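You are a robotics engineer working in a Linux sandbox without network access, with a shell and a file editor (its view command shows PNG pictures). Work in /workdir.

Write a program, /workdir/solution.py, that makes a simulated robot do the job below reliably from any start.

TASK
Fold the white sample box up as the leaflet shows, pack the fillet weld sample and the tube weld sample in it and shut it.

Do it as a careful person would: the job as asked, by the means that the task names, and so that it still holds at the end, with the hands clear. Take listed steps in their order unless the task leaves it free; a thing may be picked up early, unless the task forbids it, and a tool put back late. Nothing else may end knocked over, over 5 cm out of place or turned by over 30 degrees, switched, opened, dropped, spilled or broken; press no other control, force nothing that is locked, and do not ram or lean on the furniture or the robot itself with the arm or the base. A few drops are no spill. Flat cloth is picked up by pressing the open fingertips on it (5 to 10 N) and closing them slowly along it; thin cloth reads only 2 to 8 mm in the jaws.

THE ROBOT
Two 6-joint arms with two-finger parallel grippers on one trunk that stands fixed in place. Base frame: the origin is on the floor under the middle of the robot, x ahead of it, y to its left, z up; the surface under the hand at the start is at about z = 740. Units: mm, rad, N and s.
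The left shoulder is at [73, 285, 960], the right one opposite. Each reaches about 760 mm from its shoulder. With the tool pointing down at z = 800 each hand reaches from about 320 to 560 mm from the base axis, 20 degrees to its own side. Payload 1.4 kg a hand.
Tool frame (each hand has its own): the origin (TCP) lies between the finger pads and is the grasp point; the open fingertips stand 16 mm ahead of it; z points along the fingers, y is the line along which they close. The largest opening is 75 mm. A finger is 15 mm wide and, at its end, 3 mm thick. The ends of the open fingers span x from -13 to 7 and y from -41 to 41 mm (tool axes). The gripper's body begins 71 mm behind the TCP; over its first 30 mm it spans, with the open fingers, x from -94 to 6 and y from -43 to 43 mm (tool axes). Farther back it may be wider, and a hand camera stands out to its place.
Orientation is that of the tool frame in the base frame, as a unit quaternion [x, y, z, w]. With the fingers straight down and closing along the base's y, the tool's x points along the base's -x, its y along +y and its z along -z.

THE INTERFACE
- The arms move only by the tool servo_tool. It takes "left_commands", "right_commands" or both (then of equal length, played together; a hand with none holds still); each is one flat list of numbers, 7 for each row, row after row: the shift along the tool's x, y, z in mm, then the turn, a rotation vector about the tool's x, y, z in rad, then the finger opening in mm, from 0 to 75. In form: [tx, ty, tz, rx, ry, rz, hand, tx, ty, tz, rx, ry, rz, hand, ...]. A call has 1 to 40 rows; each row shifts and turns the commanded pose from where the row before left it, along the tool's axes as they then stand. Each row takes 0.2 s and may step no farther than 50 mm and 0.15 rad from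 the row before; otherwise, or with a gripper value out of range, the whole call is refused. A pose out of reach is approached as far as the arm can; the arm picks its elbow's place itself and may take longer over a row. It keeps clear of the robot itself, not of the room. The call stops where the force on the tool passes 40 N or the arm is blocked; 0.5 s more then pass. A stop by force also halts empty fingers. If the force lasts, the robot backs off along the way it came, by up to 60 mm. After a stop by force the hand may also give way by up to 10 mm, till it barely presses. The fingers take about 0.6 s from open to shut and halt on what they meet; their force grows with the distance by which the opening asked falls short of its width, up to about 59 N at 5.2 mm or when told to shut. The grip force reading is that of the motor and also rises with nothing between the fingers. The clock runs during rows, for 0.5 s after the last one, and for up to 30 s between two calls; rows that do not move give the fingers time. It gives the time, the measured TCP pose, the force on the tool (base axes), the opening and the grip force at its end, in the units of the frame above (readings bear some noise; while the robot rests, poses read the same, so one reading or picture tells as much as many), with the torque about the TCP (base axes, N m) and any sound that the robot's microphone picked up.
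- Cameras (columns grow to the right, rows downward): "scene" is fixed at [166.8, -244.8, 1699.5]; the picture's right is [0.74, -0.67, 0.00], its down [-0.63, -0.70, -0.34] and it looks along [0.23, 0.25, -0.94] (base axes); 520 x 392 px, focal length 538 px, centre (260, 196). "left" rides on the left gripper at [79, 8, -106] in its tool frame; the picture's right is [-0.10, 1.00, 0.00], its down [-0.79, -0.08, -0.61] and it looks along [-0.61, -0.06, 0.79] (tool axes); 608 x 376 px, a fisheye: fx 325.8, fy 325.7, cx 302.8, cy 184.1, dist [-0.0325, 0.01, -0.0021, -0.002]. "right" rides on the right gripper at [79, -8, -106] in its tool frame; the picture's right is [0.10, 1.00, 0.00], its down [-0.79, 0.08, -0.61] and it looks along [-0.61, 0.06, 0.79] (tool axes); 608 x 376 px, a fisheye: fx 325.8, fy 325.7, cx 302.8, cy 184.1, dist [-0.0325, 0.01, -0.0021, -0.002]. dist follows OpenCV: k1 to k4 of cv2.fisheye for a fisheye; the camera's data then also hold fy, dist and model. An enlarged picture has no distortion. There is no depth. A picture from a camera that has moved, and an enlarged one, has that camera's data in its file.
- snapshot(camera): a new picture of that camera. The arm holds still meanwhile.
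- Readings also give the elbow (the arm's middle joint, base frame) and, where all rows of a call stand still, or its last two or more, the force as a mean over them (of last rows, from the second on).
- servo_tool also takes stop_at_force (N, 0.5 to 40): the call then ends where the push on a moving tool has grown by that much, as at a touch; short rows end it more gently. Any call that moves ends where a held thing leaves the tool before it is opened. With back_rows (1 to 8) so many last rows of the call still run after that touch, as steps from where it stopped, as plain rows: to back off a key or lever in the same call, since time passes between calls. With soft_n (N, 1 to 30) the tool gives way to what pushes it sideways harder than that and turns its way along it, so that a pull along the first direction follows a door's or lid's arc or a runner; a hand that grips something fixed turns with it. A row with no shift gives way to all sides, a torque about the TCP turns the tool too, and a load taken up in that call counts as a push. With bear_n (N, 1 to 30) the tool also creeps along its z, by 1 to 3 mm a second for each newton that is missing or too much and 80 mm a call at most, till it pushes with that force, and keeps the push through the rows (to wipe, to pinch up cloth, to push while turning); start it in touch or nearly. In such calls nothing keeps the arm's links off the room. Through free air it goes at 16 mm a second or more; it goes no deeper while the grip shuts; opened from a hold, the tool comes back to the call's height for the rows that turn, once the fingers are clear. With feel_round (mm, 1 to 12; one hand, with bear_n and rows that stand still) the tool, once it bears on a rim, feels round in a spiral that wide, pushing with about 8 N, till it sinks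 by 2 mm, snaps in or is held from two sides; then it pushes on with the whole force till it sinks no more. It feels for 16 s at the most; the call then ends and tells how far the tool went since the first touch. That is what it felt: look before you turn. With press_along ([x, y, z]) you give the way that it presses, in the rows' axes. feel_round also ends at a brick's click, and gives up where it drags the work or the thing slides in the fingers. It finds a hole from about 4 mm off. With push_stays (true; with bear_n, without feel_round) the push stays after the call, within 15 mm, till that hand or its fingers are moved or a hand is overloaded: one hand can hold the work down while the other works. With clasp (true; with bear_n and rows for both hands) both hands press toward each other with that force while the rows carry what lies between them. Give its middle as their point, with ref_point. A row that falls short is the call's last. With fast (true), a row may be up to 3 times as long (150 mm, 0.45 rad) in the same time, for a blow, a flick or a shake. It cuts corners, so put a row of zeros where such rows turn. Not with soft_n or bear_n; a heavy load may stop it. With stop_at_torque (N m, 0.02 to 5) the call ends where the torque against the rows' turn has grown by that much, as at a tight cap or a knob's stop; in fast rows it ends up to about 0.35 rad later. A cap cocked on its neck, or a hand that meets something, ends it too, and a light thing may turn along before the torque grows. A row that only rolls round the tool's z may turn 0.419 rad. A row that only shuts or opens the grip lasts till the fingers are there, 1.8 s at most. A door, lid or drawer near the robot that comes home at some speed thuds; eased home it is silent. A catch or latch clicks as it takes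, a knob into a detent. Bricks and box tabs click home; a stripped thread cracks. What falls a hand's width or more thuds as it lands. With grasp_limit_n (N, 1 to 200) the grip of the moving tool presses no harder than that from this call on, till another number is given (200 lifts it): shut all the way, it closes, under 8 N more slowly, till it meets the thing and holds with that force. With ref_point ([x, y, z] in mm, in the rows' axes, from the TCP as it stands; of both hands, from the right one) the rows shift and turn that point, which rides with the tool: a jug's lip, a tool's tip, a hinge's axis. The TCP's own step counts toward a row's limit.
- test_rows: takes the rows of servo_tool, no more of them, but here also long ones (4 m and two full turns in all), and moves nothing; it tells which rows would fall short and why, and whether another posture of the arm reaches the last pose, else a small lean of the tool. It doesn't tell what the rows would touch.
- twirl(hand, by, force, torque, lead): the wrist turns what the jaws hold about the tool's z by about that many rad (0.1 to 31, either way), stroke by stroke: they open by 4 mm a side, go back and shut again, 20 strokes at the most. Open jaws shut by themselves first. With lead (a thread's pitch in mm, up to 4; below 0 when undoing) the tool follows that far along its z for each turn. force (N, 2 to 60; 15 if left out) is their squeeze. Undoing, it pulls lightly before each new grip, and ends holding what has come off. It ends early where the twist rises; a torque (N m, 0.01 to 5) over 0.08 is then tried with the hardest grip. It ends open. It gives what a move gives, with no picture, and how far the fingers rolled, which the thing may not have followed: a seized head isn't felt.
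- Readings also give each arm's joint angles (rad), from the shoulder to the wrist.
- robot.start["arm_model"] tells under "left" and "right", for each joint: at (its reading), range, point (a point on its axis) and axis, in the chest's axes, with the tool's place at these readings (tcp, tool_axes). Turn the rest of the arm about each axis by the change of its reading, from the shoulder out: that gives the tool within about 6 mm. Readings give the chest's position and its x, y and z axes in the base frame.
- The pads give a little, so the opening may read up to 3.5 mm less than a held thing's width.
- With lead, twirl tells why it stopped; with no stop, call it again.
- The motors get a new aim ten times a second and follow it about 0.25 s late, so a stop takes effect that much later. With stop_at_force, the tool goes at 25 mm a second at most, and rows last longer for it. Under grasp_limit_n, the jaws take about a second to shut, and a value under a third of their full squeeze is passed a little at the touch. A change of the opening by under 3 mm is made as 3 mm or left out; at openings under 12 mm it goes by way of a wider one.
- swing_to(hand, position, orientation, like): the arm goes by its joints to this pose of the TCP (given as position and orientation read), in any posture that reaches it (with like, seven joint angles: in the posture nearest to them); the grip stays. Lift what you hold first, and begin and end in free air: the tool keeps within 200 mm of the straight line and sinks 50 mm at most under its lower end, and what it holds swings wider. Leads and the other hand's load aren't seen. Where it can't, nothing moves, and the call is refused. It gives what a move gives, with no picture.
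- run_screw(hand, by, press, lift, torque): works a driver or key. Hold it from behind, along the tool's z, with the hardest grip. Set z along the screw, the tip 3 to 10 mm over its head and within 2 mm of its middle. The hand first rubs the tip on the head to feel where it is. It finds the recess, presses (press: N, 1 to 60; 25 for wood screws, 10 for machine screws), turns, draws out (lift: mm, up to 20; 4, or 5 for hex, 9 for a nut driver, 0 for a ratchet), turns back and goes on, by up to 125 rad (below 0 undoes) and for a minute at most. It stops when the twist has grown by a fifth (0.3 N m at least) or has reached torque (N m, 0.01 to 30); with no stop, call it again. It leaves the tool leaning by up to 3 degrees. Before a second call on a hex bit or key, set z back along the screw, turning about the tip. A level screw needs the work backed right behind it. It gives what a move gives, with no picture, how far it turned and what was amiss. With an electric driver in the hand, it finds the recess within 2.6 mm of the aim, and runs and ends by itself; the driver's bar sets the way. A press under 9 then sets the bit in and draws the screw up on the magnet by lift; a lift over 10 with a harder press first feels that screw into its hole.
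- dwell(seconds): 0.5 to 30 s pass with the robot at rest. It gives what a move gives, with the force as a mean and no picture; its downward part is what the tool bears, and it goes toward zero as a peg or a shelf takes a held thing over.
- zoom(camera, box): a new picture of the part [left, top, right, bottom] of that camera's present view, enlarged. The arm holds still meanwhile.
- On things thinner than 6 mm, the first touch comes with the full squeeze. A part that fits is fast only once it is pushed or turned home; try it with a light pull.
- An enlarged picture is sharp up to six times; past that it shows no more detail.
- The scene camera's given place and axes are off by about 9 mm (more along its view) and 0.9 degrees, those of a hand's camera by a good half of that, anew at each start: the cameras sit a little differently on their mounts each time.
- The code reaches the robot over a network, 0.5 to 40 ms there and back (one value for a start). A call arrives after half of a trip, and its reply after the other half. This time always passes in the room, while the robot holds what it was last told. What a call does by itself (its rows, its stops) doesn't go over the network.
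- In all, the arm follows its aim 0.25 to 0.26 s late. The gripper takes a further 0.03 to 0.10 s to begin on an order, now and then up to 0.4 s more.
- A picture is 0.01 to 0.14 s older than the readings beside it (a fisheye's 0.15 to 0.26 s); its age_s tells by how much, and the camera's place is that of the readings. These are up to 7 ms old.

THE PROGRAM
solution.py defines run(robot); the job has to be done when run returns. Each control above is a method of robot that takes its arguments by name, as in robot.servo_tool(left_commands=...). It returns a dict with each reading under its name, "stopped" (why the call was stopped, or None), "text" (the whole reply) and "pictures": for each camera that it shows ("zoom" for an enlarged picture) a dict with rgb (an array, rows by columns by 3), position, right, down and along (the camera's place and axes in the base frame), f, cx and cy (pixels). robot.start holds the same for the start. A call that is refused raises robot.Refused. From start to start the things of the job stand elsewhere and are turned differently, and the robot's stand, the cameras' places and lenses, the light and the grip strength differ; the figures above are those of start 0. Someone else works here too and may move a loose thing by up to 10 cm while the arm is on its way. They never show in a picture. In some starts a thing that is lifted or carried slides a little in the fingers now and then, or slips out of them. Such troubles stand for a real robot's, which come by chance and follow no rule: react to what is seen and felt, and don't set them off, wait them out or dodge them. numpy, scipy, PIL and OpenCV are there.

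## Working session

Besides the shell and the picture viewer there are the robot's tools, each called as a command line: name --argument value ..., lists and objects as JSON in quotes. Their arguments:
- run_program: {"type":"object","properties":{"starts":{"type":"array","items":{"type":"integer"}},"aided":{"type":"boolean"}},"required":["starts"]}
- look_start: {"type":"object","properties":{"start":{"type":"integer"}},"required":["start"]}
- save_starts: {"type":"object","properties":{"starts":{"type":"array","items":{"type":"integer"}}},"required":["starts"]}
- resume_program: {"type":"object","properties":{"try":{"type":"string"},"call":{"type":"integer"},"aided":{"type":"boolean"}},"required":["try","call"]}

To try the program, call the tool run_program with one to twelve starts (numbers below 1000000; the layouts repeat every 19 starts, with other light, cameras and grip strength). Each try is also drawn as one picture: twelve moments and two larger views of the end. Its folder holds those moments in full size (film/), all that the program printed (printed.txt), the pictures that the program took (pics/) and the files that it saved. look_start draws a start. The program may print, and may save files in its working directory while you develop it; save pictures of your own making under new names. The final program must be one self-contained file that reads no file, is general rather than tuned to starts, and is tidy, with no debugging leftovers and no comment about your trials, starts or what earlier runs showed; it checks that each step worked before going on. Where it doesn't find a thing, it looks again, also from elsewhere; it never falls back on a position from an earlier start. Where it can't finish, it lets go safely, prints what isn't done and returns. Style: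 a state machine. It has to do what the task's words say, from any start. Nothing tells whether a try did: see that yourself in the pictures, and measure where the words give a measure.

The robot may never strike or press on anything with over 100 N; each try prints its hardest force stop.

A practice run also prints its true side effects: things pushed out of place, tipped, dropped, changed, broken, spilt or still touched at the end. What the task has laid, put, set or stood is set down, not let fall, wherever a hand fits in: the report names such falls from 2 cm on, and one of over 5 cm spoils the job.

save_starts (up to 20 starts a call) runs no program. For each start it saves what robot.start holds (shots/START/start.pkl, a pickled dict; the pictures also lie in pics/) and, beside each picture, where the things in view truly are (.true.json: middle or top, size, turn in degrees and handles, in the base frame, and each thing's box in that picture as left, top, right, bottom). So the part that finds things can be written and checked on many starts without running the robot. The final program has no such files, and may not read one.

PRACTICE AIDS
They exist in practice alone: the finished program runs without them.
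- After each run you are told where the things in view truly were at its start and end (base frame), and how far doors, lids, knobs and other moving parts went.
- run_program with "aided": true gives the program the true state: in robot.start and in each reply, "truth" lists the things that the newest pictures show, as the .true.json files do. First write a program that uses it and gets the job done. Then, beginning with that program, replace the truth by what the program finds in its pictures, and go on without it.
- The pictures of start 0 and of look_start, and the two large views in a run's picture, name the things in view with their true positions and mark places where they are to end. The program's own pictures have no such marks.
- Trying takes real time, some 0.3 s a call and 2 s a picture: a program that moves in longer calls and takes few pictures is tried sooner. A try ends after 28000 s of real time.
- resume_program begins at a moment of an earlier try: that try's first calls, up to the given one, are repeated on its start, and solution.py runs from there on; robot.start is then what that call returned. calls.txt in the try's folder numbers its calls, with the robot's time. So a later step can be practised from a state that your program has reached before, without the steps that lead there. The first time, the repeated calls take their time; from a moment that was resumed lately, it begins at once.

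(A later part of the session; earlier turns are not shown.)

```bash
cd /workdir && cat src/h_strokes.py src/dev.py exp19.py exp21.py lg.sh
```

```text
CREASE_MOMENT, EAR_MOMENT = 200.0, 75.0  # N mm


def grips(out, leans=((0, 0.0),), slants=((0, 0.0),)):
    """Hands and orientations that close along out: hand, R, the finger on that side, cost.

    With a lean the fingertips lead against out; with a slant they lead sideways."""
    across = cross(out, UP)
    for hand in HANDS:
        for finger in (1, -1):
            for lean, lean_cost in leans:
                for slant, slant_cost in slants:
                    yield hand, about(across, -lean) @ about(out, slant) @ aim(-UP, finger * out), finger, lean_cost + slant_cost


def both_ways(*pairs):
    return [(0, 0.0)] + [(s * value, cost) for value, cost in pairs for s in (1, -1)]


class Flap:
    """Panels that turn about a crease on the table and are bent as far as top.

    Places to take their edge are (along the crease, from the crease to the edge, cost); spots to hold the box are (x, y, cost).
    Where other card is in the flap's way, these forces press it down at the top."""

    def __init__(self, crease, top, places, spots, forces=()):
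        point, axis = PANELS[crease][1:3]
        self.crease, self.top, self.places, self.spots, self.forces = crease, top, places, spots, forces
        self.hinge, self.axis = np.array([*point, CARD / 2]), np.array([*axis, 0.0])
        self.out = cross(UP, self.axis)
        self.panels = [name for name in NAMES if moved_by(crease, name)]

    def turned(self, angle, outward, upward):
        return about(self.axis, angle) @ (outward * self.out + upward * UP)

    def place(self, along, angle, radius, above=0.0):
        return self.hinge + along * np.abs(self.axis) + self.turned(angle, radius, above)

    def job(self, strokes):
        return Job(strokes, pressing(self.spots), self.panels, [{self.crease: angle} for angle in np.arange(self.top, 0, -25)])

    def lift_job(self, opening=32.0):
        """Gets one finger under the flat edge and takes the flap round.

        One corner of the pad lifts the cut edge a little by friction while the finger rocks, so that its other corner
        stays low and can be turned in under the card."""
        strokes = []
        across = cross(self.out, UP)
        for (hand, upright, finger, _), rock, (along, length, cost) in itertools.product(grips(self.out), (1, -1), self.places):
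            def way(angle, radius, above, push, pace, yaw=10, lean=10, slant=0):
                R = about(UP, -rock * yaw) @ about(across, -lean) @ about(self.out, -rock * slant) @ upright
                place = self.place(along, angle, radius, above - CARD / 2) - rock * 4 * R @ upright.T @ across
                return Way(finger_at(place, R, opening, finger), opening, push, pace)

            def flat(reach, height, inward=0.0, upward=0.0, pace=4.0, **turn):
                return way(0, length + reach, height, self.turned(0, -inward, upward), pace, **turn)

            first, firm = CREASE_MOMENT / length * min(1.0, 7 / length / math.radians(12)), max(4.5, 1.65 * CREASE_MOMENT / length)
            near = [flat(6, 45, slant=10), flat(4.5, 7, pace=15, slant=4)]
            edge = [flat(4.5, 0, 0, -1), flat(-1, 0, 3, -0.7)]
            walk = [flat(-1, 0, 2.5, -2.5), flat(-2, 0, firm, -2), flat(-2, 3, firm, 0, slant=10), flat(-2, 6, firm, first, slant=21),
                    flat(-2, 6, firm, first, slant=21, yaw=-3)]
            up, press, back = self.carry(length, math.degrees(17 / length), lambda *stop: way(*stop, yaw=-2, lean=11, slant=21))
            strokes.append(Stroke(hand, cost, near, edge, walk + up[:1], up[1:4], up[4:], press, back))
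        return self.job(strokes)

    def push_job(self, start, opening=32.0):
        """Gets one finger behind a flap that stands off the table and takes it round."""
        strokes = []
        for (hand, R, finger, tilt_cost), (along, length, cost) in itertools.product(
                grips(self.out, ((11, 0.0), (22, 0.5)), both_ways((20, 0.5))), self.places):
            def way(angle, radius, above, push, pace):
                return Way(finger_at(self.place(along, angle, radius, above - CARD / 2), R, opening, finger), opening, push, pace)

            up, press, back = self.carry(length, start, way)
            behind = [Way(pose(p=12 * self.out + rise * UP) @ up[0].T, opening, pace=12) for rise in (50, 0)]
            strokes.append(Stroke(hand, cost + tilt_cost, behind, up[:2], up[2:], press, back))
        return self.job(strokes)

    def carry(self, length, start, way):
        """The stops that take the flap up from an angle with a finger behind it, those that press it, and those that ease it back.

        The edge sticks to the pad at first, so the finger follows its arc till the flap is steep."""
        def stop(angle, strength, pace, force=0.0):
            radius, under = length - np.interp(angle, (65, 115), (2, 12)), np.interp(angle, (65, 115), (4, 0))
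            turn, squeeze = CREASE_MOMENT / radius, np.interp(angle, (15, 65), (max(3.2, 1.3 * CREASE_MOMENT / length), 0))
            push = strength * self.turned(angle, -squeeze, turn) + self.turned(170, 0, force)
            return way(angle, radius - under * math.sin(math.radians(angle)), -under * math.cos(math.radians(angle)), push, pace)

        top, back = self.top, rest_after(self.top) - 16
        angles = np.union1d(np.arange(start, min(top, 127), 14), np.linspace(min(top, 133), top, 3))
        up = [stop(a, 1.0, 5 if a < 50 else 8, 0.3 * max(0, a - 133) * bool(self.forces)) for a in angles]
        down = [stop(a, 0.6 * (a - back) / (top - back), 14) for a in np.linspace(top, back, 5)[1:]]
        clear = way(back, length + 8, 0, NO_PUSH, 14)
        return up, [stop(top, 0.0, 4, force) for force in self.forces], down + [clear, Way(pose(p=35 * UP) @ clear.T, clear.opening)]

    def nudge_job(self, start):
        """Shut fingers push the standing wall in from outside, so that it rests as upright as its crease lets it."""
        strokes = []
        for hand, R, cost, along in ((h, R, c, a) for h in HANDS for R, c in zip(HOLD_TURNS, HOLD_COSTS) if c < 1 for a in (0,)):
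            def way(angle, gap, force=0.0, rise=0.0, pace=6.0):
                T = against(self.place(along, angle, 44, -CARD / 2), self.turned(angle, 0, -1), R, 0.0, 0, gap)
                return Way(pose(p=rise * UP) @ T, 0.0, -force * self.out, pace)

            ways = [way(start, 14, rise=45), way(start, 14, pace=14), way(91, 0, 1.5), way(91, 0, 3), way(91, 0, 3), way(85, 10),
                    way(85, 12, rise=45, pace=14)]
            strokes.append(Stroke(hand, cost, ways))
        return Job(strokes, pressing([(x, y, 0.0) for x in (-30, 30) for y in (-40, 0, 40, 180)]), self.panels)


def rest_after(angle):
    """Where a crease comes to rest after it was bent this far."""
    return max(0.57 * (angle - 12), 0.0)


class Ear:
    """An ear on a standing side wall, and finger poses about its crease."""

    def __init__(self, end, side):
        self.name, self.wall = f'{end} ear{side}', 'side' + side
        self.out = np.array([1.0 if side == '+' else -1.0, 0.0, 0.0])
        self.along = np.array([0.0, 1.0 if end == 'back' else -1.0, 0.0])
        self.sign = dot(cross(self.out, self.along), UP)

    def job(self, strokes, *touched):
        spots = [(x, y, abs(y) / 120) for x in (-30, 30) for y in (-170, -50, 0, 50, 180)]
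        return Job(strokes, pressing(spots), [self.name, *touched], [{self.name: a} for a in (45, 90, 135)])

    def turn_job(self, wall, start, tops=(140, 120, 100)):
        """The fingers take the ear loosely between them and turn with it."""
        strokes = []
        for hand, finger, (slant, slant_cost), top in itertools.product(HANDS, (1, -1), both_ways((14, 0.5), (28, 2.0)), tops):
            def way(wall, angle, opening=7.0, strength=0.0, height=36.0, pace=8.0):
                T = panel_poses({self.wall: wall, self.name: angle})[self.name]
                place = (76.5 + height) * self.out + (78.2 + 44) * self.along
                R = about(UP, slant) @ aim(-self.out, finger * UP)
                return Way(T @ finger_at(place, R), opening, T[:3, 2] * strength * EAR_MOMENT / 44, pace)

            back = rest_after(top)
            ways = [way(wall, start, 34, height=80), way(wall, start, 34, pace=12), way(87, start, pace=6)]
            ways += [way(88, a, strength=0.7) for a in np.linspace(start + 12, top, 2 + int((top - start) / 22))]
            ways += [way(88, a, strength=0.3, pace=12) for a in np.linspace(top, back, 4)[1:3]]
            ways += [way(87, back, pace=12), way(87, back, 24), way(87, back, 24, height=80, pace=14)]
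            strokes.append(Stroke(hand, slant_cost + (max(tops) - top) / 12, ways))
        return self.job(strokes)

    def squash_job(self, start):
        """One finger goes round behind the half-turned ear and pinches it flat on its wall, so that it springs back square."""
        strokes = []
        for hand, R, finger, cost in grips(-self.out, slants=both_ways((12, 0.5), (24, 2.0))):
            def way(angle, gap=0.0, force=0.0, rise=0.0, pace=8.0):
                T = panel_poses({self.wall: 90, self.name: angle})[self.name]
                place = apply(T, (76.5 + 33) * self.out + (78.2 + 35) * self.along - CARD / 2 * UP)
                pad = apply(against(place, -T[:3, 2], R, 0.0, finger, gap), TIP)
                opening = np.interp(angle, (100, 115, 150), (99, 92, 82)) - pad @ self.out
                push = force * T[:3, 2] * (1 if angle < 90 else np.abs(self.along))
                return Way(finger_at(pad + rise * UP, R, opening, finger), opening, push, pace)

            flat = finger_at(74.5 * self.out + 42 * self.along + 34 * UP, R)
            arc = [way(a, force=np.interp(a, (start, 130), (0.3, 1.5))) for a in np.linspace(start, 145, 6)]
            leave = [way(a, gap, pace=10) for a, gap in ((150, 0), (125, 0), (100, 3), (84, 13))] + [way(84, 13, rise=50, pace=10)]
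            strokes.append(Stroke(hand, cost, [way(start, 12, rise=50), way(start, 12, pace=12)] + arc[:-1], arc[-1:],
                                  [Way(flat, 6.5, pace=4)] + [Way(flat, 6.5)] * 4 + leave))
        return self.job(strokes, self.wall)


EARS = [Ear(end, side) for end in ('back', 'front') for side in '+-']
SIDES = [Flap('side' + name, 158, [(0, 58.5, 0.5), (28, 58.5, 0), (-28, 58.5, 0), (55, 58.5, 1), (-55, 58.5, 1)],
              [(-s * x, y, abs(y) / 40) for x in (5, 35) for y in (-60, -30, 0, 30, 60)], (14, 18, 22, 26)) for name, s in (('+', 1), ('-', -1))]
FRONT = Flap('front', 80, [(0, 120.5, 0), (10, 120.5, 0.5), (-10, 120.5, 0.5)], [(x, y, 0.0) for x in (-25, 0, 25) for y in (-30, 10, 45)])
WINGS = [Flap('wing' + name, 166, [(233, 50.3, 0), (214, 50.3, 0.5), (252, 50.3, 0.5)],
              [(-s * x, y, 0.0) for x in (15, 40) for y in (185, 215, 250, 280)]) for name, s in (('+', 1), ('-', -1))]
TUCK = Flap('flap', 130, [(0, 48.5, 0), (36, 48.5, 0.3), (-36, 48.5, 0.3)], [(x, y, 0.0) for x in (-35, 0, 35) for y in (180, 195)])
PALM = np.array([-98.0, 0.0, -63.0])


def roll_job(start, curl):
    """One finger takes the front wall up and its inner wall over the ears; the other backs the wall for the pinch.

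    The hand is slanted so that its palm then bears on the roll and drives the tabs into their slots."""
    strokes = []
    for hand, R, finger, cost in grips(FRONT.out, both_ways((8, 3.0)), ((22, 0.0), (-22, 0.0))):
        if R[2, 0] < 0:
            continue
        along = 48 * np.sign(R[0, 0])

        def way(y, z, opening, push=NO_PUSH, pace=8.0):
            return Way(finger_at(np.array([along, y, z]), R, opening, -finger), opening, push, pace)

        def bent(wall, inner, force, opening=66.0, off=0.0, rise=0.0, pace=6.0):
            crease = FRONT.place(0, wall, 58.3)
            edge = crease + FRONT.turned(inner, 62, 0) - [0, 7, 9]
            face = crease + FRONT.turned(inner, np.interp(inner, (105, 190, 250), (51, 48, 36)), -1.5 - np.interp(inner, (180, 270), (0, 6.7)))
            _, y, z = edge if inner < 105 else face - [0, 3 * (inner < 170), -4]
            return way(y - off, z + rise, opening or y + 84, [0, force[0], -force[1]], pace)

        def seated(force, opening):
            return Way(finger_at(np.array([along, -77.5, 21.5]), R), opening, -force * UP, 4, PALM)

        def pinched(opening, lean, force=0.0):
            return Way(finger_at(np.array([along, -75.0, 22.0]), about(LENGTHWISE, lean) @ R), opening, -force * UP, 4)

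        over = [bent(start, start + curl, (0, 0), 66, 12, 50), bent(start, start + curl, (0, 0), 66, 12, pace=14)]
        over += [bent(a, a + curl + (a - start) / 4, (a / 55, 0)) for a in np.linspace(start, 85, 6)]
        over += [bent(92, *stop) for stop in ((115, (3, 1)), (135, (2.5, 2.5)), (155, (1.5, 3.3)), (175, (0.3, 3.8))) if stop[0] > 100 + curl]
        down = [bent(90, *stop) for stop in ((192, (0, 4)), (205, (1, 4), 0), (220, (2, 3.5), 0), (235, (2.5, 3), 0), (250, (2.5, 2), 0))]
        seat = [seated(force, opening) for force, opening in ((10, 14), (19, 14), (19, 0), (24, 0), (24, 13))]
        rock = [pinched(22, -2, 3), pinched(0, -2), pinched(0, 13)]
        strokes.append(Stroke(hand, cost, over, down, rock, seat, [seated(0, 13), way(-50, 28, 60.0), way(-50, 100, 66.0, pace=16)]))
    return Job(strokes, pressing([(x, y, 0.0) for x in (-35, 0, 35) for y in (15, 35, 52)]), ROLL + ['side+', 'side-'],
               [{'front': 90, 'top': a, 'inner': 0} for a in (0, 45, 90, 135)])


LID_PANELS = ['back', 'lid', 'wing+', 'wing-', 'flap']
RIM = 62.0
RIM_PUSH = np.array([0.0, 3.0, -14.0])


def on_lid(total, reach, above=0.0):
    """A point that rides on the lid, which has turned this far in all: first with the back wall, then on its own."""
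    T = panel_poses({'back': min(total, 90), 'lid': max(total - 90, 0)})['lid']
    return apply(T, [0, 139.8 + reach, above]), T[:3, :3]


def lid_job(strokes, sweep):
    rim = pressing([(x, -78.5, abs(x) / 30) for x in (0, 25, -25)], RIM_PUSH, RIM, HOLD_TURNS[:, 1, 2] > 0.45)
    return Job(strokes, rim, LID_PANELS, sweep)


def raise_job(top=34.0):
    """Shut fingertips take the lid's far end up by friction, so far that it stays off the table."""
    strokes = []
    for hand, R, _, cost in grips(CROSSWISE, ((40, 0.0), (30, 0.5)), both_ways((8, 1.5))):
        def way(angle, reach, above=0.0, inward=0.0, upward=0.0, pace=6.0):
            T = panel_poses({'lid': angle})['lid']
            return Way(finger_at(apply(T, [0, 139.8 + reach, above]), R), 0.0, T[:3, :3] @ [0, -inward, upward], pace)

        near = [way(0, 198, 70), way(0, 190, 14, pace=15), way(0, 167, 8, pace=8)]
        edge = [way(0, 164, 0, 0, -1), way(0, 156, 0, 2.8, -0.7)]
        walk = [way(0, 156, 0, 4.2, -0.5), way(2, 156, 0, 4.2, 0.5), way(5, 156, 0, 4.2, 1.0)]
        back = [way(top - 12, 156, 0, 2.0, 0, 10), way(top - 22, 156, pace=10), way(top - 22, 175, pace=12), way(top - 8, 185, pace=20)]
        strokes.append(Stroke(hand, cost, near, edge, walk, [way(a, 156, 0, 4.0, 1.3) for a in np.linspace(11, top, 4)], [], [], back))
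    return lid_job(strokes, [{'lid': top}])


def close_job(back, lid):
    """Shut fingers get behind the raised lid, take it up by its far edge and push it over the box."""
    strokes = []
    corner = apply(panel_poses({'back': back, 'lid': lid})['lid'], [0, 293, 0])
    start = math.degrees(math.atan2(corner[2], corner[1] - 81.5))
    for hand, R, finger, cost in grips(CROSSWISE, ((45, 0.0), (35, 0.5)), both_ways((14, 0.5), (28, 2.0))):
        def under(total, inward, upward, off=(0, 0, 0)):
            place, axes = on_lid(total, 153.2)
            return Way(finger_at(place + off + R @ [0, 9 * finger, 20], R), 0.0, axes @ [0, -inward, upward], 12)

        def behind(total, reach, force, pace=12.0):
            place, axes = on_lid(total, reach, -4.5)
            return Way(finger_at(place, R), 0.0, force * axes[:, 2], pace)

        up = [under(start, 0, 0, (0, 24, 50)), under(start, 0, 0, (0, 20, -4)), under(start, 0.8, 0.5, (0, 0, -4))]
        up += [under(a, np.interp(a, (15, 50), (0.8, 0)), 1.0) for a in np.linspace(start + 8, max(start + 12, 62), 4)]
        if back + lid > 60:
            face = panel_poses({'back': back, 'lid': lid})['lid']
            up = [Way(finger_at(apply(face, [0, 139.8 + reach, -off]), R), 0.0, pace=12) for reach, off in ((150, 45), (120, 20), (120, 4))]
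        up += [behind(*stop) for stop in ((78, 128, 1.3), (95, 118, 1.6), (110, 112, 1.6), (125, 105, 1.6), (140, 100, 1.6)) if stop[0] > back + lid + 8]
        home = [behind(174, 104, 2.5, 6), behind(181, 108, 2.5, 3)]
        strokes.append(Stroke(hand, cost, up, [behind(a, 100, 1.8, 4) for a in (154, 158, 162, 167)], home,
                              [behind(176, 108, 0, 6), Way(pose(p=60 * UP) @ home[-1].T, 0.0)]))
    return lid_job(strokes, [{'back': 90, 'lid': a} for a in (30, 50)])


def tucking(hold, y, z, force=0.0, pace=6.0):
    """The stop at which the hand that held the rim bears on an upright face above it."""
    place = np.array([apply(hold.T, TIP)[0], y, z])
    return Way(against(place, -CROSSWISE, hold.T[:3, :3], 0.0, 0), 0.0, force * CROSSWISE, pace)


import pickle, time as _time
_f = open('log.txt', 'w')
np.set_printoptions(precision=1, suppress=True, linewidth=200)
X, Y = np.eye(3)[:2]
def log(*a):
    print(*a, file=_f, flush=True)
def truth(reply):
    return {t['name'].replace('white sample box ', ''): t for t in reply.get('truth', [])}
TN={'side+':'right side','side-':'left side','back ear+':'right back ear','back ear-':'left back ear','front ear+':'right front ear','front ear-':'left front ear','front':'front wall','top':'wall top','inner':'inner wall','back':'back wall','lid':'lid','wing+':'right lid wing','wing-':'left lid wing','flap':'lid flap'}
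SHORT={'side+':'S+','side-':'S-','back ear+':'be+','back ear-':'be-','front ear+':'fe+','front ear-':'fe-','front':'F','top':'T','inner':'I','back':'B','lid':'L','wing+':'w+','wing-':'w-','flap':'fl'}
def true_angles(reply):
    th = truth(reply)
    return {k: th[v]['now'] for k, v in TN.items() if v in th}
_last = {}
def angles(reply, full=False):
    b = truth(reply).get('white sample box', {}); A = true_angles(reply)
    if b: A['box'] = (*b['centre'], b['yaw'], b['tilt'])
    out = ' '.join('%s=%s' % (SHORT.get(k, k), '%.0f' % v if k != 'box' else ','.join('%d' % u for u in v)) for k, v in A.items()
                   if (v != _last.get(k) if k == 'box' else abs(v - (0 if full else _last.get(k, 0))) > 0.9))
    for k, v in A.items():
        if k == 'box' or abs(v - _last.get(k, 0)) > 0.9: _last[k] = v
    return out
def state_of(w):
    d = {k: v for k, v in w.__dict__.items() if k not in ('rig', 'views', 'belief', 'table', 'loose', 'packed')}
    d.update(belief=dict(w.belief.__dict__), table=dict(w.table.__dict__), loose=[(KINDS.index(s.kind), s.T) for s in w.loose], packed=[(KINDS.index(s.kind), s.T) for s in w.packed])
    return copy.deepcopy(d)
def set_state(w, d):
    d = copy.deepcopy(d); w.belief.__dict__.update(d.pop('belief')); w.table.__dict__.update(d.pop('table', {}))
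    for k in ('loose', 'packed'): d[k] = [Sample(KINDS[i], T) for i, T in d[k]]
    w.__dict__.update(d)
def errors(w, reply):
    b = truth(reply).get('white sample box')
    e = {k: w.angles[k] - v for k, v in true_angles(reply).items()}
    return ('err %s' % (w.belief.x[:3] * [1, 1, 57.3] - [*b['centre'][:2], b['yaw']]).round().astype(int) if b else 'box %s' % (w.belief.x[:3] * [1, 1, 57.3]).round()) + ''.join(
        ' %s%+.0f' % (SHORT[k], v) for k, v in e.items() if abs(v) > 2.5 and w.doubt(k) < 2.5) + ''.join(' %s?' % SHORT[k] for k in w.unclear)
_look = World.look
def _l(w, name):
    rig = w.rig; before = state_of(w); before.pop('table'); snap = rig.snap; got = []
    rig.snap = lambda n: got.append(snap(n)) or got[0]
    t = _time.process_time()
    try: ok = _look(w, name)
    finally: del rig.snap
    pickle.dump(dict(cam=name, pic=got[0], at=dict(rig.at), width=dict(rig.width), truth=truth(rig.reply), state=before), open('d%03d_%s.pkl' % (rig.robot.n, name), 'wb'))
    log('  look', rig.robot.n, name[0], ('%.2f/%d' % (w.belief.share, w.belief.seen.sum()) if ok else 'FAIL'), errors(w, rig.reply), '%.0fs' % (_time.process_time() - t) * (_time.process_time() - t > 3))
    return ok
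World.look = _l
_spot = World.spot
def _sp(w, name, survey=False):
    found = _spot(w, name, survey); th = {n: t for n, t in truth(w.rig.reply).items() if 'weld sample' in n}; out = ''
    for s in found:
        n = min(th, key=lambda n: np.linalg.norm(th[n]['centre'][:2] - s.T[:2, 3]), default=None)
        out += ' %s/%s %s %.0f' % (s.kind.name[:3], n[:3], (s.T[:2, 3] - th[n]['centre'][:2]).round().astype(int), (math.degrees(math.atan2(s.T[1, 0], s.T[0, 0])) - th[n]['yaw'] + 90) % 180 - 90) if n else ' %s %s' % (s.kind.name[:3], s.T[:2, 3].round())
    if found: log('  look   spot', out, '| loose', len(w.loose))
    return found
World.spot = _sp
def zoom_at(w, P, half=45):
    c = w.rig.scene_data
    d = np.asarray(P) - c['position']; u = c['cx'] + c['f'] * (d @ c['right']) / (d @ c['along']); v = c['cy'] + c['f'] * (d @ c['down']) / (d @ c['along'])
    half = half * c['f'] / np.linalg.norm(d)
    u = np.clip(u, half, 520 - half); v = np.clip(v, half * .75, 392 - half * .75)
    return w.rig.zoom('scene', [u - half, v - half * .75, u + half, v + half * .75])
def shot(w, P=(0, 0, 30), half=170):
    zoom_at(w, apply(w.box, P), half)
def sync(w):
    for k, v in true_angles(w.rig.reply).items(): w.expect(k, v, 1.0)
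class Rec:
    def __init__(self, robot, n=0):
        self.r, self.n, self.start, self.Refused, self.t = robot, n, robot.start, robot.Refused, 0
    def __getattr__(self, name):
        f = getattr(self.r, name)
        def call(**k):
            out = f(**k); self.n += 1; self.t = out.get('time_s', self.t)
            odd = [l for l in out['text'].split('\n') if not l.startswith(('time_s', 'left_', 'right_', 'chest', 'left joints allow', 'right joints allow', 'truth', 'picture', 'stops so far')) and l.strip()]
            if name not in ('snapshot', 'zoom', 'test_rows') and (out.get('stopped') or odd): log('   !! call', self.n, name, out.get('stopped'), '::', ' | '.join(odd)[:300])
            return out
        return call
def key_of(state):
    return (state[0].__name__,) + tuple(getattr(t, 'name', None) or t.crease for t in state[1:])
def ckpt(task, name=None):
    c, w, rig = task.crew, task.world, task.rig
    d = dict(n=rig.robot.n, rig={k: v for k, v in rig.__dict__.items() if k not in ('robot', 'reply')}, hold=c.hold and vars(c.hold), crew=(c.worker, c.worked), w=state_of(w),
             views={n: (dict(vars(v.cam)), v.read) for n, v in w.views.items()}, task={k: v for k, v in vars(task).items() if k not in ('crew', 'world', 'rig', 'tries')}, tries={key_of(k): v for k, v in task.tries.items()})
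    pickle.dump(d, open('ck_%s.pkl' % (name or rig.robot.n), 'wb'))
def restore(robot, path):
    """path: 'run_start/call', e.g. '070_start3/120'"""
    import glob
    run, name = path.split('/')
    d = pickle.load(open(glob.glob('/workdir/runs/%s*/ck_%s.pkl' % (run, name))[0], 'rb'))
    rig = Rig.__new__(Rig); rig.__dict__.update(d['rig']); rig.robot = Rec(robot, d['n']); rig.reply = robot.start
    w = World(rig); set_state(w, d['w']); c = Crew(w); c.worker, c.worked = d['crew']; task = Task(c); vars(task).update(d['task'])
    for n, (cam, read) in d['views'].items():
        k = Camera.__new__(Camera); vars(k).update(cam); w.views[n] = View(n, k, read)
    things = {getattr(t, 'name', None) or t.crease: t for t in EARS + SIDES + WINGS + [FRONT, TUCK]}
    for k, v in d['tries'].items():
        if hasattr(task, k[0]): task.tries[(getattr(task, k[0]),) + tuple(things[n] for n in k[1:])] = v
    if d['hold']: c.hold = Hold(None, None, -23.0 * UP, 0.0); c.hold.__dict__.update(d['hold'])
    return task, c, w, rig
def begin(robot):
    rig = Rig(Rec(robot)); rig.scene_data = {k: v for k, v in robot.start['pictures']['scene'].items() if k != 'rgb'}; w = World(rig); c = Crew(w)
    return Task(c), c, w, rig
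def tip(w, h, tag='', finger=0):
    rig = w.rig; R = w.box[:3, :3]
    log(tag, h[0], 'tip', apply(inv(w.box) @ w.tool(h), TIP + [0, finger * rig.width[h] / 2, -.5]), 'w %.0f' % rig.width[h], 'miss', (rig.miss(h) @ R).round().astype(int), 'felt', (rig.felt(h) @ R).round().astype(int), '|', angles(rig.reply))
def tell(c, s):
    T = s.ways[2].T; h = c.hold
    return '%s z%s x%s ' % (s.hand[0], (T[:3, 2] * 10).round().astype(int), (T[:3, 0] * 10).round().astype(int)) + ('hold %s z%s' % (apply(h.T, TIP)[:2].round().astype(int), (h.T[:3, 2] * 10).round().astype(int)) if h else '')
def guard(f):
    def run(robot):
        try: f(robot)
        except Exception:
            import traceback; log(traceback.format_exc()[-700:])
    return run
def wrap_method(cls, name, before=None, after=None):
    f = getattr(cls, name)
    def g(self, *a, **k):
        if before: before(self, *a)
        r = f(self, *a, **k)
        if after: after(self, r, *a)
        return r
    setattr(cls, name, g)
VERBOSE, LOUD = [False], set()
wrap_method(Crew, 'drag', lambda c, p: log(' DRAG', p * [1, 1, 57.3]), lambda c, r, p: log('  ->', angles(c.rig.reply)))
wrap_method(Crew, 'shunt', lambda c, p: log(' SHUNT', p * [1, 1, 57.3]), lambda c, r, p: log('  ->', angles(c.rig.reply)))
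wrap_method(Crew, 'perform', None, lambda c, r, h, ways: VERBOSE[0] and tip(c.world, h, '   .'))
wrap_method(Crew, 'together', None, lambda c, r, ways: VERBOSE[0] and [tip(c.world, h, '   &') for h in ways])
_prepare = Crew.prepare
def _pr(self, job):
    v, VERBOSE[0] = VERBOSE[0], False
    s = _prepare(self, job); log(' job', self.rig.robot.n, tell(self, s), 'margin %d' % job.margin * (job.margin > 0)); VERBOSE[0] = v
    return s
Crew.prepare = _pr
def _step(self, action, *things):
    name = action.__name__
    if name != 'inspect':
        ckpt(self); log('STATE', self.rig.robot.n, 't%d cpu%d' % (self.rig.robot.t, _time.process_time()), *key_of((action, *things)))
    VERBOSE[0] = name in LOUD or 'all' in LOUD
    try: action(*things)
    except Trouble as t:
        log(' TROUBLE', self.rig.robot.n, t); raise
    finally: VERBOSE[0] = False
    if name == 'inspect':
        w = self.world
        log('  =', angles(self.rig.reply) if 'truth' in self.rig.reply else '', '| est', ' '.join('%s=%.0f' % (SHORT[k], v) for k, v in w.angles.items() if abs(v - _est.get(k, 0)) > 2)); _est.update(w.angles)
_est = {}
Task.step = _step

def pad(c, h, way):
    return '%s' % (-c.lack(h, way)).round().astype(int)
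_take_round = take_round
def take_round(crew, hand, rise, up, press, back):
    a = angles(crew.rig.reply); crew.guide(hand, rise); b = angles(crew.rig.reply); l = pad(crew, hand, rise[-1]) if rise else ''
    crew.perform(hand, up); n = crew.rig.robot.n; crew.press(hand, press)
    log('   under:', a, '| rise', l, b, '| top', pad(crew, hand, up[-1]) if up else '', 'presses %d' % (crew.rig.robot.n - n) * bool(press), angles(crew.rig.reply)); crew.perform(hand, back)

def stepwise(c, cam='scene'):
    """play every stop on its own and log it"""
    perform = Crew.perform
    def one(self, h, ways, **k):
        if not VERBOSE[0]: return perform(self, h, ways, **k)
        for way in ways:
            VERBOSE[0] = False; perform(self, h, [way], **k); VERBOSE[0] = True
            log('   .', h[0], apply(inv(self.world.box) @ self.world.tool(h), TIP).round().astype(int), 'off', pad(self, h, way), 'push', way.push.round(), angles(self.rig.reply))
    Crew.perform = one
    prepare = Crew.prepare
    def pr(self, job):
        s = prepare(self, job); self.rig.snap(cam); log('   sees', angles(self.rig.reply, True)); return s
    Crew.prepare = pr


def run(robot):
    LOUD.update({'roll_front'})
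    task, c, w, rig = begin(robot)
    why = task.run()
    ckpt(task, 'end')
    log('END t%d cpu%d' % (rig.robot.t, _time.process_time()), why, angles(rig.reply, True))


def run(robot):
    task, c, w, rig = restore(robot, '073_start12/643')
    LOUD.add('all'); stepwise(c)
    task.step(task.raise_lid); LOUD.clear(); task.step(task.inspect); LOUD.add('all')
    task.step(task.shut_lid); LOUD.clear(); task.step(task.inspect); ckpt(task)
#!/bin/bash
# usage: lg.sh N_last_runs [all]
cd /workdir
for r in $(ls -dt runs/*|head -${1:-1}|sort); do echo "## $r"; if [ -z "$2" ]; then grep -v "^  look" $r/log.txt; else cat $r/log.txt; fi | cut -c1-${W:-170}; done
```

```bash
cd /workdir && cat src/e_world.py src/i_pack.py
```

```text
# The filter's state: the box, its creases, the scene camera's error and, for each arm, its errors.
BOX, ANGLES, SCENE = slice(0, 3), slice(3, 17), slice(17, 23)
ARM = {'left': 23, 'right': 51}
OFFSET, SAG, FOOT, MOUNT, PLAY = 0, 6, 10, 16, 22
ARM_SIGMA = np.array([0.02, 0.02, 0.02, 0.04, 0.03, 0.03] + [0.002, 0.002, 0.015, 0.01] + [4.0] * 3 + [0.012] * 3
                     + [3.5] * 3 + [0.006] * 3 + [0.0035, 0.003, 0.003, 0.009, 0.006, 0.006])
SCENE_SIGMA = np.array([8.0, 8.0, 12.0, 0.012, 0.012, 0.012])
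TABLE_MIDDLE = np.array([420.0, 40.0])
TIP_CORNER = np.array([6.0, 38.8, 16.0])
SHOVE = (40.0, 15.0)  # mm, degrees
SOUGHT_TOGETHER = [[(crease,)] for crease in CREASES[:6]] + [[('front',), ('top', 'inner')], [('back',), ('lid',)]] + [[(crease,)] for crease in CREASES[-3:]]
SETTLE = (24, 16, 10, 7, 5, 3, 3)


def skew(v):
    return np.array([[0, -v[2], v[1]], [v[2], 0, -v[0]], [-v[1], v[0], 0]])


def joint_slip(hand, q, x, play):
    """How far the joints truly stand from their readings, and the weight's torque on the four that it bends."""
    e = x[ARM[hand]:ARM[hand] + len(ARM_SIGMA)]
    T, points, axes = arm_at(hand, q)
    p = np.moveaxis(points, -2, 0)
    masses = (((p[1] + p[2]) / 2, 1.4, 1), ((p[2] + p[3]) / 2, 1.0, 2), (p[4], 0.6, 3), (p[4] + 66 * T[..., :3, 2], 0.8, 5))
    load = np.stack([sum(-9.81e-3 * m * dot(cross(c - p[j], UP), axes[..., j, :]) for c, m, last in masses if last >= j)
                     for j in range(1, 5)], -1)
    slip = e[OFFSET:SAG] + play * e[PLAY:] + 0 * q
    slip[..., 1:5] += e[SAG:FOOT] * load
    return slip, load


def foot_error(hand, x):
    e = x[ARM[hand] + FOOT:ARM[hand] + MOUNT]
    return pose(p=e[:3]) @ turned_about(ROOT * [1, SIDE[hand], 1], e[3:])


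def arm_truth(hand, read, x, play=1.0):
    """The true tool pose for a read one, and how a point riding on the tool moves with the arm's errors."""
    q = joints_for(hand, read)[0]
    slip, load = joint_slip(hand, q, x, play)
    points, axes = arm_at(hand, q)[1:]

    def jacobian(at):
        J = np.zeros((6, len(ARM_SIGMA)))
        J[:, OFFSET:SAG] = np.vstack([cross(axes, at - points).T, axes.T])
        J[:, SAG:FOOT] = J[:, 1:5] * load
        J[:, FOOT:MOUNT] = np.eye(6)
        J[:3, FOOT + 3:MOUNT] = -skew(at - points[0])
        J[:, PLAY:] = J[:, OFFSET:SAG] * play
        return J

    return foot_error(hand, x) @ arm_at(hand, q + slip)[0], jacobian


class Belief:
    """A mean and a covariance, with how well they explained the last pictures."""

    def __init__(self, x, P):
        self.x, self.P = x.copy(), P.copy()
        self.seen, self.matched = np.zeros(len(NAMES)), np.zeros(len(NAMES))
        self.share, self.score, self.moved = 0.0, 0.0, False

    def loosen(self, index, sigma, value=None):
        """Adds doubt to one entry; with a value, starts it afresh."""
        if value is not None:
            self.x[index] = value
            self.P[index, :] = self.P[:, index] = 0
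        self.P[index, index] += sigma ** 2

    def nudge(self, mm, degrees):
        """The box may have moved by about this much."""
        for index, sigma in enumerate((mm, mm, math.radians(degrees))):
            self.loosen(index, sigma)


class World:
    """What is known of the box and of the robot's own errors, kept up from pictures."""

    def __init__(self, rig):
        self.rig = rig
        sigma = np.concatenate([[200.0, 200.0, 1.0], np.full(14, 0.3), SCENE_SIGMA, ARM_SIGMA, ARM_SIGMA])
        self.belief = Belief(np.zeros(len(sigma)), np.diag(sigma ** 2))
        self.belief.x[:2] = TABLE_MIDDLE
        self.mount = {h: pose(aim([-0.6095, -0.0598 * SIDE[h], 0.7906], [-0.787, -0.0767 * SIDE[h], -0.6124]),
                              [79.4, 7.8 * SIDE[h], -106.3]) for h in HANDS}
        self.last_look = {h: rig.at[h].copy() for h in HANDS}
        self.table, self.views, self.fixed, self.tips_seen, self.found = Table(), {}, set(CREASES), set(), False
        self.loose, self.packed = [], []  # Samples, in the base frame and in the box frame.

    @property
    def box(self):
        return box_pose(self.belief.x)

    @property
    def angles(self):
        return dict(zip(CREASES, self.belief.x[ANGLES]))

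    @property
    def unclear(self):
        return [crease for crease in CREASES if self.doubt(crease) > 2.5]

    @property
    def clutter(self):
        return np.vstack([self.table.obstacles] + [thing.points() for thing in self.loose])

    def in_box(self, thing):
        return np.abs(apply(inv(self.box), thing.T[:3, 3])[:2]).max() < 70

    def doubt(self, crease):
        return math.sqrt(self.belief.P.diagonal()[3 + CREASES.index(crease)])

    def expect(self, crease, value, sigma):
        self.belief.loosen(3 + CREASES.index(crease), sigma, value)

    def bent(self, crease, sigma):
        self.belief.loosen(3 + CREASES.index(crease), sigma)

    def nudged(self, mm, degrees):
        self.belief.nudge(mm, degrees)

    def free_for(self, places):
        """Whether the box can slide to these places without leaving the table or meeting anything."""
        home, frames = self.belief.x[BOX], panel_poses(self.angles)
        outline = np.vstack([apply(frames[NAMES[k]], [*p, 0.0]) for k, p in zip(EDGE_PANEL[::4], EDGE_PLACE[::4])])
        way = home + np.linspace(0, 1, 5)[:, None, None] * (places - home)
        turned = (outline[:, 0] + 1j * outline[:, 1]) * np.exp(1j * way[..., 2:])
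        points = way[..., None, :2] + np.stack([turned.real, turned.imag], -1)
        gap, depth = self.table.room(points, np.vstack([np.zeros((0, 3))] + [thing.points() for thing in self.loose]))
        gap, depth = gap.min(-1), depth[..., EDGE_PANEL[::4] == 0].min(-1)
        return (gap.min(0) >= np.minimum(gap[0], 25)) & (depth.min(0) >= np.minimum(depth[0], 20))

    def kept_play(self, hand, read):
        step = inv(self.last_look[hand]) @ read
        return 0.8 * math.exp(-np.linalg.norm(step[:3, 3]) / 150 - np.linalg.norm(rotvec(step[:3, :3])) / 0.6)

    def tool(self, hand, read=None):
        read = self.rig.at[hand] if read is None else read
        return arm_truth(hand, read, self.belief.x, self.kept_play(hand, read))[0]

    def joints(self, hand, T, play=0.0):
        """The joint readings at which the tool truly stands at T, and the arm's stretch left."""
        true, stretch = joints_for(hand, inv(foot_error(hand, self.belief.x)) @ T)
        q = true - joint_slip(hand, true, self.belief.x, play)[0]
        return true - joint_slip(hand, q, self.belief.x, play)[0], stretch

    def reading_for(self, hand, T):
        """The pose that the readings show when the tool truly stands at T."""
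        rough = arm_at(hand, self.joints(hand, T)[0])[0]
        return arm_at(hand, self.joints(hand, T, self.kept_play(hand, rough))[0])[0]

    def camera(self, view, x):
        """The true place of a view's camera, and its twist by the state."""
        J = np.zeros((6, len(x)))
        if view.read is None:
            J[:, SCENE] = np.eye(6)
            e, T = x[SCENE], view.cam.T
            return pose(rot(e[3:]) @ T[:3, :3], T[:3, 3] + e[:3]), J
        first = ARM[view.name]
        tool, jacobian = arm_truth(view.name, view.read, x)
        C = tool @ self.true_mount(view.name, x)
        J[:, first:first + len(ARM_SIGMA)] = jacobian(C[:3, 3])
        J[:3, first + MOUNT:first + MOUNT + 3] = J[3:, first + MOUNT + 3:first + PLAY] = tool[:3, :3]
        return C, J

    def true_mount(self, hand, x):
        e, M = x[ARM[hand] + MOUNT:ARM[hand] + PLAY], self.mount[hand]
        return pose(rot(e[3:]) @ M[:3, :3], M[:3, 3] + e[:3])

    def view(self, name, picture):
        """Prepares a picture: notes the hand's pose and blanks out what the robot hides."""
        cam, b = Camera(picture), self.belief
        view = View(name, cam, None if name == 'scene' else cam.T @ inv(self.mount[name]))
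        if view.read is not None:
            if name not in self.tips_seen and self.rig.width[name] > 70 and self.see_fingertips(name, cam):
                self.tips_seen.add(name)
            kept = self.kept_play(name, view.read)
            part = slice(ARM[name] + PLAY, ARM[name] + len(ARM_SIGMA))
            b.x[part] *= kept
            b.P[part, :] *= kept
            b.P[:, part] *= kept
            b.P[part, part] += (1 - kept ** 2) * np.diag(ARM_SIGMA[PLAY:] ** 2)
            self.last_look[name] = view.read
        self.blank_out(view)
        self.views[name] = view
        return view

    def blank_out(self, view):
        x = self.belief.x
        back = inv(self.camera(view, x)[0])
        hulls = [apply(back, p) for p in trunk_hulls()]
        for h in HANDS:
            if h == view.name:
                hulls += [apply(inv(self.true_mount(h, x)), p) for p in gripper_hulls(self.rig.width[h])]
            else:
                hulls += [apply(back, p) for p in arm_hulls(h, self.tool(h), self.rig.width[h])]
        view.usable = np.pad(~hull_mask(view.cam, hulls, 4)[3:-3, 3:-3], 3).astype(np.float32)

    def edges(self, view, x):
        """The edges in a view for a state, and how they shift with it."""
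        C, twist = self.camera(view, x)
        edges = Edges(view, C, x[:17])
        J = edges.by_camera() @ twist
        J[:, :17] += edges.by_box()
        return edges, J

    def fit(self, views, prior, start=None, reaches=SETTLE, without=()):
        """The belief after laying the model's edges on those in the views; panels that some creases move may be left out."""
        x = (prior.x if start is None else start).copy()
        root = np.linalg.cholesky(prior.P + 1e-12 * np.eye(len(x)))
        counted = ~MOVED[[CREASES.index(name) for name in without]].any(0)
        for reach in reaches:
            rows = []
            for view in views:
                edges, J = self.edges(view, x)
                shift, strength = edges.nearest(reach)
                rows.append((J @ root, shift, strength * edges.weight * counted[edges.panel]))
            J, shift, weight = (np.concatenate(part) for part in zip(*rows))
            pull, step = np.linalg.solve(root, prior.x - x), np.zeros(len(x))
            for width in (0.6 * reach, 0.4 * reach, 0.25 * reach):
                w = weight / (1 + ((shift - J @ step) / max(width, 1.5)) ** 2) ** 2 / (2.0 + 0.3 * reach * reach)
                information = np.eye(len(x)) + (J.T * w) @ J
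                step = np.linalg.solve(information, pull + J.T @ (w * shift))
            x += root @ step
        result = Belief(x, root @ np.linalg.solve(information, root.T))
        result.P = (result.P + result.P.T) / 2
        for view in views:
            edges = Edges(view, self.camera(view, x)[0], x[:17])
            result.seen += np.bincount(edges.panel, edges.weight, len(NAMES)) * counted
            result.matched += np.bincount(edges.panel, edges.hits(1.5), len(NAMES)) * counted
        result.share = result.matched.sum() / max(result.seen.sum(), 1.0)
        result.score = result.matched.sum() - 0.4 * result.seen.sum() - 0.5 * np.sum(np.linalg.solve(root, x - prior.x) ** 2)
        return result

    def locate(self, view, without):
        """Fits the box where it should be; if that fails, seeks it farther off, as far as it may have gone."""
        prior = self.belief
        best = self.fit([view], prior, without=without)
        spread = math.sqrt(prior.P[0, 0])
        if (best.share < 0.7 and best.seen.sum() > 25) or spread > 15:
            moved = Belief(prior.x, prior.P)
            moved.nudge(*SHOVE)
            faces = [apply(T, np.pad(outline, ((0, 0), (0, 1)))) for outline, T in zip(OUTLINES, panel_poses(self.angles).values())]
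            turns = prior.x[2] + np.radians(np.arange(-180, 180, 5) if prior.P[2, 2] > 0.3 else np.arange(-32, 33, 4))
            card = np.clip((view.pale - 0.2) / 0.08, -1, 1) * ((view.light > -0.9) | view.wood)
            for _, *place in best_places(view, self.camera(view, prior.x)[0], card, faces, prior.x[:2], 110 + 2 * spread, turns, 5.0, 25)[:4]:
                for belief, penalty in ((prior, 0), (moved, 10)):
                    other = self.fit([view], belief, np.concatenate([place, prior.x[3:]]), without=without)
                    other.score, other.moved = other.score - penalty, belief is moved
                    best = max(best, other, key=lambda b: b.score)
        return best

    def scan(self, view, x, axes, without):
        """The angles, one for each axis of creases, at which the box best fits a view; None if none stand out."""
        C, state = self.camera(view, x)[0], x[:17].copy()
        tied = [[3 + CREASES.index(name) for name in axis] for axis in axes]
        counted = ~MOVED[[CREASES.index(name) for name in without]].any(0)
        spans = [(-60, 130) if 'ear' in axis[0] else (0, 95 if axis[0] in ('top', 'back', 'lid') else 110) for axis in axes]
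        grid = np.array(list(itertools.product(*(np.arange(*span, 2.2 * len(axes)) for span in spans))))
        doubts = np.maximum([self.doubt(axis[0]) for axis in axes], 6)
        scores = -np.minimum((((grid - [x[k[0]] for k in tied]) / doubts) ** 2).sum(1) / 2, 5)
        for n, angles in enumerate(grid):
            for k, angle in zip(tied, angles):
                state[k] = angle
            edges = Edges(view, C, state)
            scores[n] += (edges.hits(1 + 1.5 * len(axes)) - 0.35 * edges.weight) @ counted[edges.panel]
        best = grid[scores.argmax()]
        return best if scores.max() > scores[np.abs(grid - best).max(1) > 14].max() + 3.5 else None

    def look(self, name):
        """Takes a picture and learns from it of the box and its creases; True if it showed the box."""
        view = self.view(name, self.rig.snap(name))
        unknown = [crease for crease in CREASES if self.doubt(crease) > 8]
        seen = self.locate(view, unknown)
        if seen.share < 0.35 and seen.seen.sum() > 25:
            return False
        misfits = {crease for k, crease in enumerate(CREASES, 1) if seen.seen[k] > 12 and seen.matched[k] < 0.3 * seen.seen[k]} - self.fixed
        prior = Belief(self.belief.x, self.belief.P)
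        for group in SOUGHT_TOGETHER:
            axes = [axis for axis in group if axis[0] in unknown or misfits & set(sum(group, ()))]
            rest = [crease for crease in unknown if crease not in sum(axes, ())]
            if axes and not any(moved_by(crease, axes[0][0]) for crease in rest):
                angles = self.scan(view, seen.x, axes, rest)
                for axis, angle in zip(axes, () if angles is None else angles):
                    for k in (3 + CREASES.index(crease) for crease in axis):
                        prior.loosen(k, 4.0, angle)
                        seen.x[k], unknown = angle, rest
        if seen.moved:
            prior.nudge(*SHOVE)
        seen = self.fit([view], prior, seen.x, SETTLE[2:], unknown)
        fits = seen.share > 0.45 and seen.matched.sum() > (20 if prior.P[0, 0] < 15 ** 2 else 60)
        if fits:
            self.belief, self.found = seen, True
        return fits

    def clarity(self, hand, T, creases):
        """How well a hand's camera would show the box and these creases from a true pose."""
        view, x = copy.copy(self.views[hand]), self.belief.x
        view.read = self.reading_for(hand, T)
        self.blank_out(view)
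        edges = Edges(view, self.camera(view, x)[0], x[:17])
        shifts = np.abs(edges.by_box()[:, [3 + CREASES.index(crease) for crease in creases]])
        return np.log(1 + edges.weight @ shifts).sum() / max(len(creases), 1) + math.log(1 + min(edges.weight.sum(), 150))

    def spot(self, name, survey=False):
        """The samples in a camera's last picture; the list of loose ones is brought up to date. A survey also maps the table."""
        view = self.views[name]
        C = self.camera(view, self.belief.x)[0]
        card = Edges(view, C, self.belief.x[:17]).card
        steel = steel_evidence(view, card)
        found = spot_samples(view, C, card, steel)
        loose = [new for new in found if all(old.moved(self.box).distance(new) > 40 for old in self.packed)]
        for old in self.loose:
            uv = view.cam.pixels(apply(inv(C), old.points()))
            gone = sample(view.usable * view.wood, uv).min() > 0.99
            if not gone and all(old.distance(new) > 40 or (survey and new.score < old.score - 0.05) for new in found):
                loose = [new for new in loose if old.distance(new) > 40] + [old]
        self.loose = sorted(loose, key=lambda thing: -thing.score)
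        if survey:
            self.table.carve(view, C, card, self.loose)
        return found

    def see_fingertips(self, hand, cam):
        """Finds how the hand's camera sits from where the open fingertips show; True if both did."""
        b = self.belief
        corners = np.array([TIP_CORNER * [1, s, 1] + [0, s * (self.rig.width[hand] - 75) / 2, 0] for s in (1, -1)])

        def shown(x):
            return cam.pixels(apply(inv(self.true_mount(hand, x)), corners))

        found = [fingertip(cam.rgb, uv) for uv in shown(b.x)]
        if any(tip is None for tip in found):
            return False
        J = np.zeros((4, len(b.x)))
        for k in range(ARM[hand] + MOUNT, ARM[hand] + PLAY):
            step = 1e-3 * np.eye(len(b.x))[k]
            J[:, k] = (shown(b.x + step) - shown(b.x)).ravel() / 1e-3
        miss = (np.array(found) - shown(b.x)).ravel()
        S = J @ b.P @ J.T + 0.6 ** 2 * np.eye(4)
        if miss @ np.linalg.solve(S, miss) > 25:
            return False
        gain = b.P @ J.T @ np.linalg.inv(S)
        b.x += gain @ miss
        b.P -= gain @ S @ gain.T
        return True


def fingertip(rgb, near, reach=30):
    """The point of the dark finger that rises into the window round near, or None."""
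    left, top = int(near[0]) - reach, int(near[1]) - reach
    zoom = 4
    grey = cv2.resize(rgb[top:top + 2 * reach + 20, left:left + 2 * reach, 0].astype(np.float32), None,
                      fx=zoom, fy=zoom, interpolation=cv2.INTER_CUBIC)
    dark, light = np.percentile(grey[-20 * zoom:], 15), np.median(grey[:reach * zoom])
    if light < 1.6 * dark + 15:
        return None
    count, labels, stats, _ = cv2.connectedComponentsWithStats((grey < (dark + light) / 2).astype(np.uint8))
    rising = [k for k in range(1, count) if stats[k, 1] + stats[k, 3] == len(grey) and stats[k, 1] > 2 * zoom]
    if not rising:
        return None
    k = max(rising, key=lambda k: stats[k, 4])
    row = stats[k, 1]
    widths = [np.sum(labels[min(row + d * zoom, len(grey) - 1)] == k) / zoom for d in (2, 12)]
    if not (3 < widths[0] < 12 and 9 < widths[1] < 24):
        return None
    column = np.flatnonzero(labels[row + zoom] == k).mean()
    return np.array([left + (column + 0.5) / zoom - 0.5, top + row / zoom - 0.5])


# Places (x, y, turn) in the box; the first two go together, and so do the last two.
BERTHS = [(0, -32, 0), (0, 40, 0), (-34, 8, 90), (34, 8, 90)]
CARRY_HEIGHT, SIGHT_HEIGHT, PICK_OPENING = 95.0, 85.0, 50.0


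def grip(kind, finger, slant, lean=0.0, skew=0.0):
    """The tool's pose in a sample's frame, with the fingers' lowest corner just clear of what is under them."""
    R = about(UP, skew) @ about(LENGTHWISE, lean) @ about(CROSSWISE, slant) @ aim(-UP, finger * CROSSWISE)
    T = finger_at(np.zeros(3), R)
    ends = np.vstack([(FINGER_END + [0, kind.thickness / 2 + 6, 0]) * [1, s, 1] for s in (1, -1)])
    return pose(p=(kind.clearance - apply(T, ends)[:, 2].min()) * UP) @ T


def about_end(kind, tilt, lean):
    """A sample tipped along and across its length, resting on its lowest edge."""
    rise = kind.size[:2] / 2 @ np.abs(np.sin(np.radians([tilt, lean])))
    return pose(about(CROSSWISE, tilt) @ about(LENGTHWISE, lean), rise * UP)


class Carry:
    """A way to pack a sample: the hand, its grip in the sample's frame, its pose in the box frame, and where the sample then lies."""

    def __init__(self, hand, pick, place, packed):
        self.hand, self.pick, self.place, self.packed = hand, pick, place, packed


def plan_carry(crew, thing):
    """The easiest way to take a sample to a free berth; None if there is none."""
    world, card, kind = crew.world, crew.card(), thing.kind
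    others = [other.moved(world.box) for other in world.packed] + [other for other in world.loose if other is not thing]
    others = np.vstack([world.table.obstacles] + [other.points() for other in others])
    berths = [Sample(kind, on_table(x, y, turn + flip, CARD)) for x, y, turn in BERTHS for flip in (0, 180)]
    berths = [b for b in berths if np.linalg.norm(b.moved(world.box).points()[:, None, :2] - others[:, :2], axis=-1).min(initial=99) > 14]
    grips = list(itertools.product((1, -1), range(-40, 41, 10)))
    turns = list(itertools.product((0, 12, -12, 24, -24), (0, 14, -14, 28, -28)))
    picks = np.array([[grip(kind, *one, *turn) for turn in turns] for one in grips])
    pick_cost = np.array([[(slant / 20) ** 2 + (lean / 8) ** 2 + (skew / 10) ** 2 for lean, skew in turns] for _, slant in grips])
    ends = list(itertools.product(berths, (0, 10, -10), (0, 10, -10)))
    sets = np.array([[berth.T @ about_end(kind, tilt, lean) @ grip(kind, *one) for berth, tilt, lean in ends] for one in grips])
    set_cost = np.array([(tilt / 5) ** 2 + (lean / 5) ** 2 for _, tilt, lean in ends])

    def room(hand, T, opening, height):
        flat = T.reshape(-1, 4, 4)
        stops = [Poses(world, hand, hovering(flat, h), opening, NO_PUSH) for h in (0, height)]
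        gaps = [np.minimum.reduce([p.room, p.gap_to(card, 6), p.gap_to(others, 8)]) for p in stops]
        return np.minimum(*gaps).reshape(T.shape[:2])

    best = (np.inf, None)
    for hand in HANDS if berths else ():
        taking = pick_cost + tightness(room(hand, thing.T @ picks, PICK_OPENING, SIGHT_HEIGHT))
        if np.isfinite(taking).any():
            setting = set_cost + tightness(room(hand, world.box @ sets, kind.thickness + 14, CARRY_HEIGHT))
            total = taking.min(1) + setting.min(1)
            g = total.argmin()
            if total[g] < best[0]:
                k = setting[g].argmin()
                best = (total[g], Carry(hand, picks[g, taking[g].argmin()], sets[g, k], ends[k][0]))
    return best[1]


def sight(crew, hand, thing):
    """The sample as a hand's camera now finds it, turned the same way round; None if it is nowhere near."""
    for _ in crew.looks(hand, thing.T[:3, 3]):
        found = [new for new in crew.world.spot(hand) if new.distance(thing) < 130 and new.score > 0.7]
        if found:
            new = min(found, key=thing.distance)
            new.T = new.T @ on_table(0, 0, 180 * (new.T[:3, 0] @ thing.T[:3, 0] < 0))
            return new
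    return None


def carry(crew, thing, plan):
    """Grips a sample and sets it down in the box; True if it was still held when it got there."""
    world, rig, hand, wide, T = crew.world, crew.rig, plan.hand, PICK_OPENING, thing.T @ plan.pick

    def go(*ways, **options):
        return rig.move(hand, *[Way(world.reading_for(hand, w.T), w.opening, w.push, w.pace) for w in ways], **options)

    def holding():
        return 1.0 < rig.width[hand] < 42

    def set_down(T):
        go(Way(hovering(T, 10), 0.0, UP, 14), Way(T, 0.0, -2 * UP, 3), rest=2)
        held, loose = holding(), rig.width[hand] + 15
        go(Way(T, loose, pace=4), Way(T, loose), Way(hovering(T, CARRY_HEIGHT), loose, pace=14))
        return held

    go(Way(hovering(T, 22), wide, pace=16))
    rig.settle(hand)
    go(Way(T, wide, pace=6))
    go(Way(T, 0.0, pace=6), rest=4)
    if not holding():
        go(Way(T, wide, pace=8), Way(hovering(T, SIGHT_HEIGHT), wide, pace=16))
        return False
    go(Way(hovering(T, 10), 0.0, UP, 6), Way(hovering(T, SIGHT_HEIGHT), 0.0, UP, 16))
    try:
        crew.travel(hand, world.box @ hovering(plan.place, CARRY_HEIGHT), 0.0)
    except Trouble:
        if holding():
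            crew.travel(hand, hovering(T, SIGHT_HEIGHT), 0.0)
            set_down(T)
        return False
    world.look(hand)
    return holding() and set_down(world.box @ plan.place)
```

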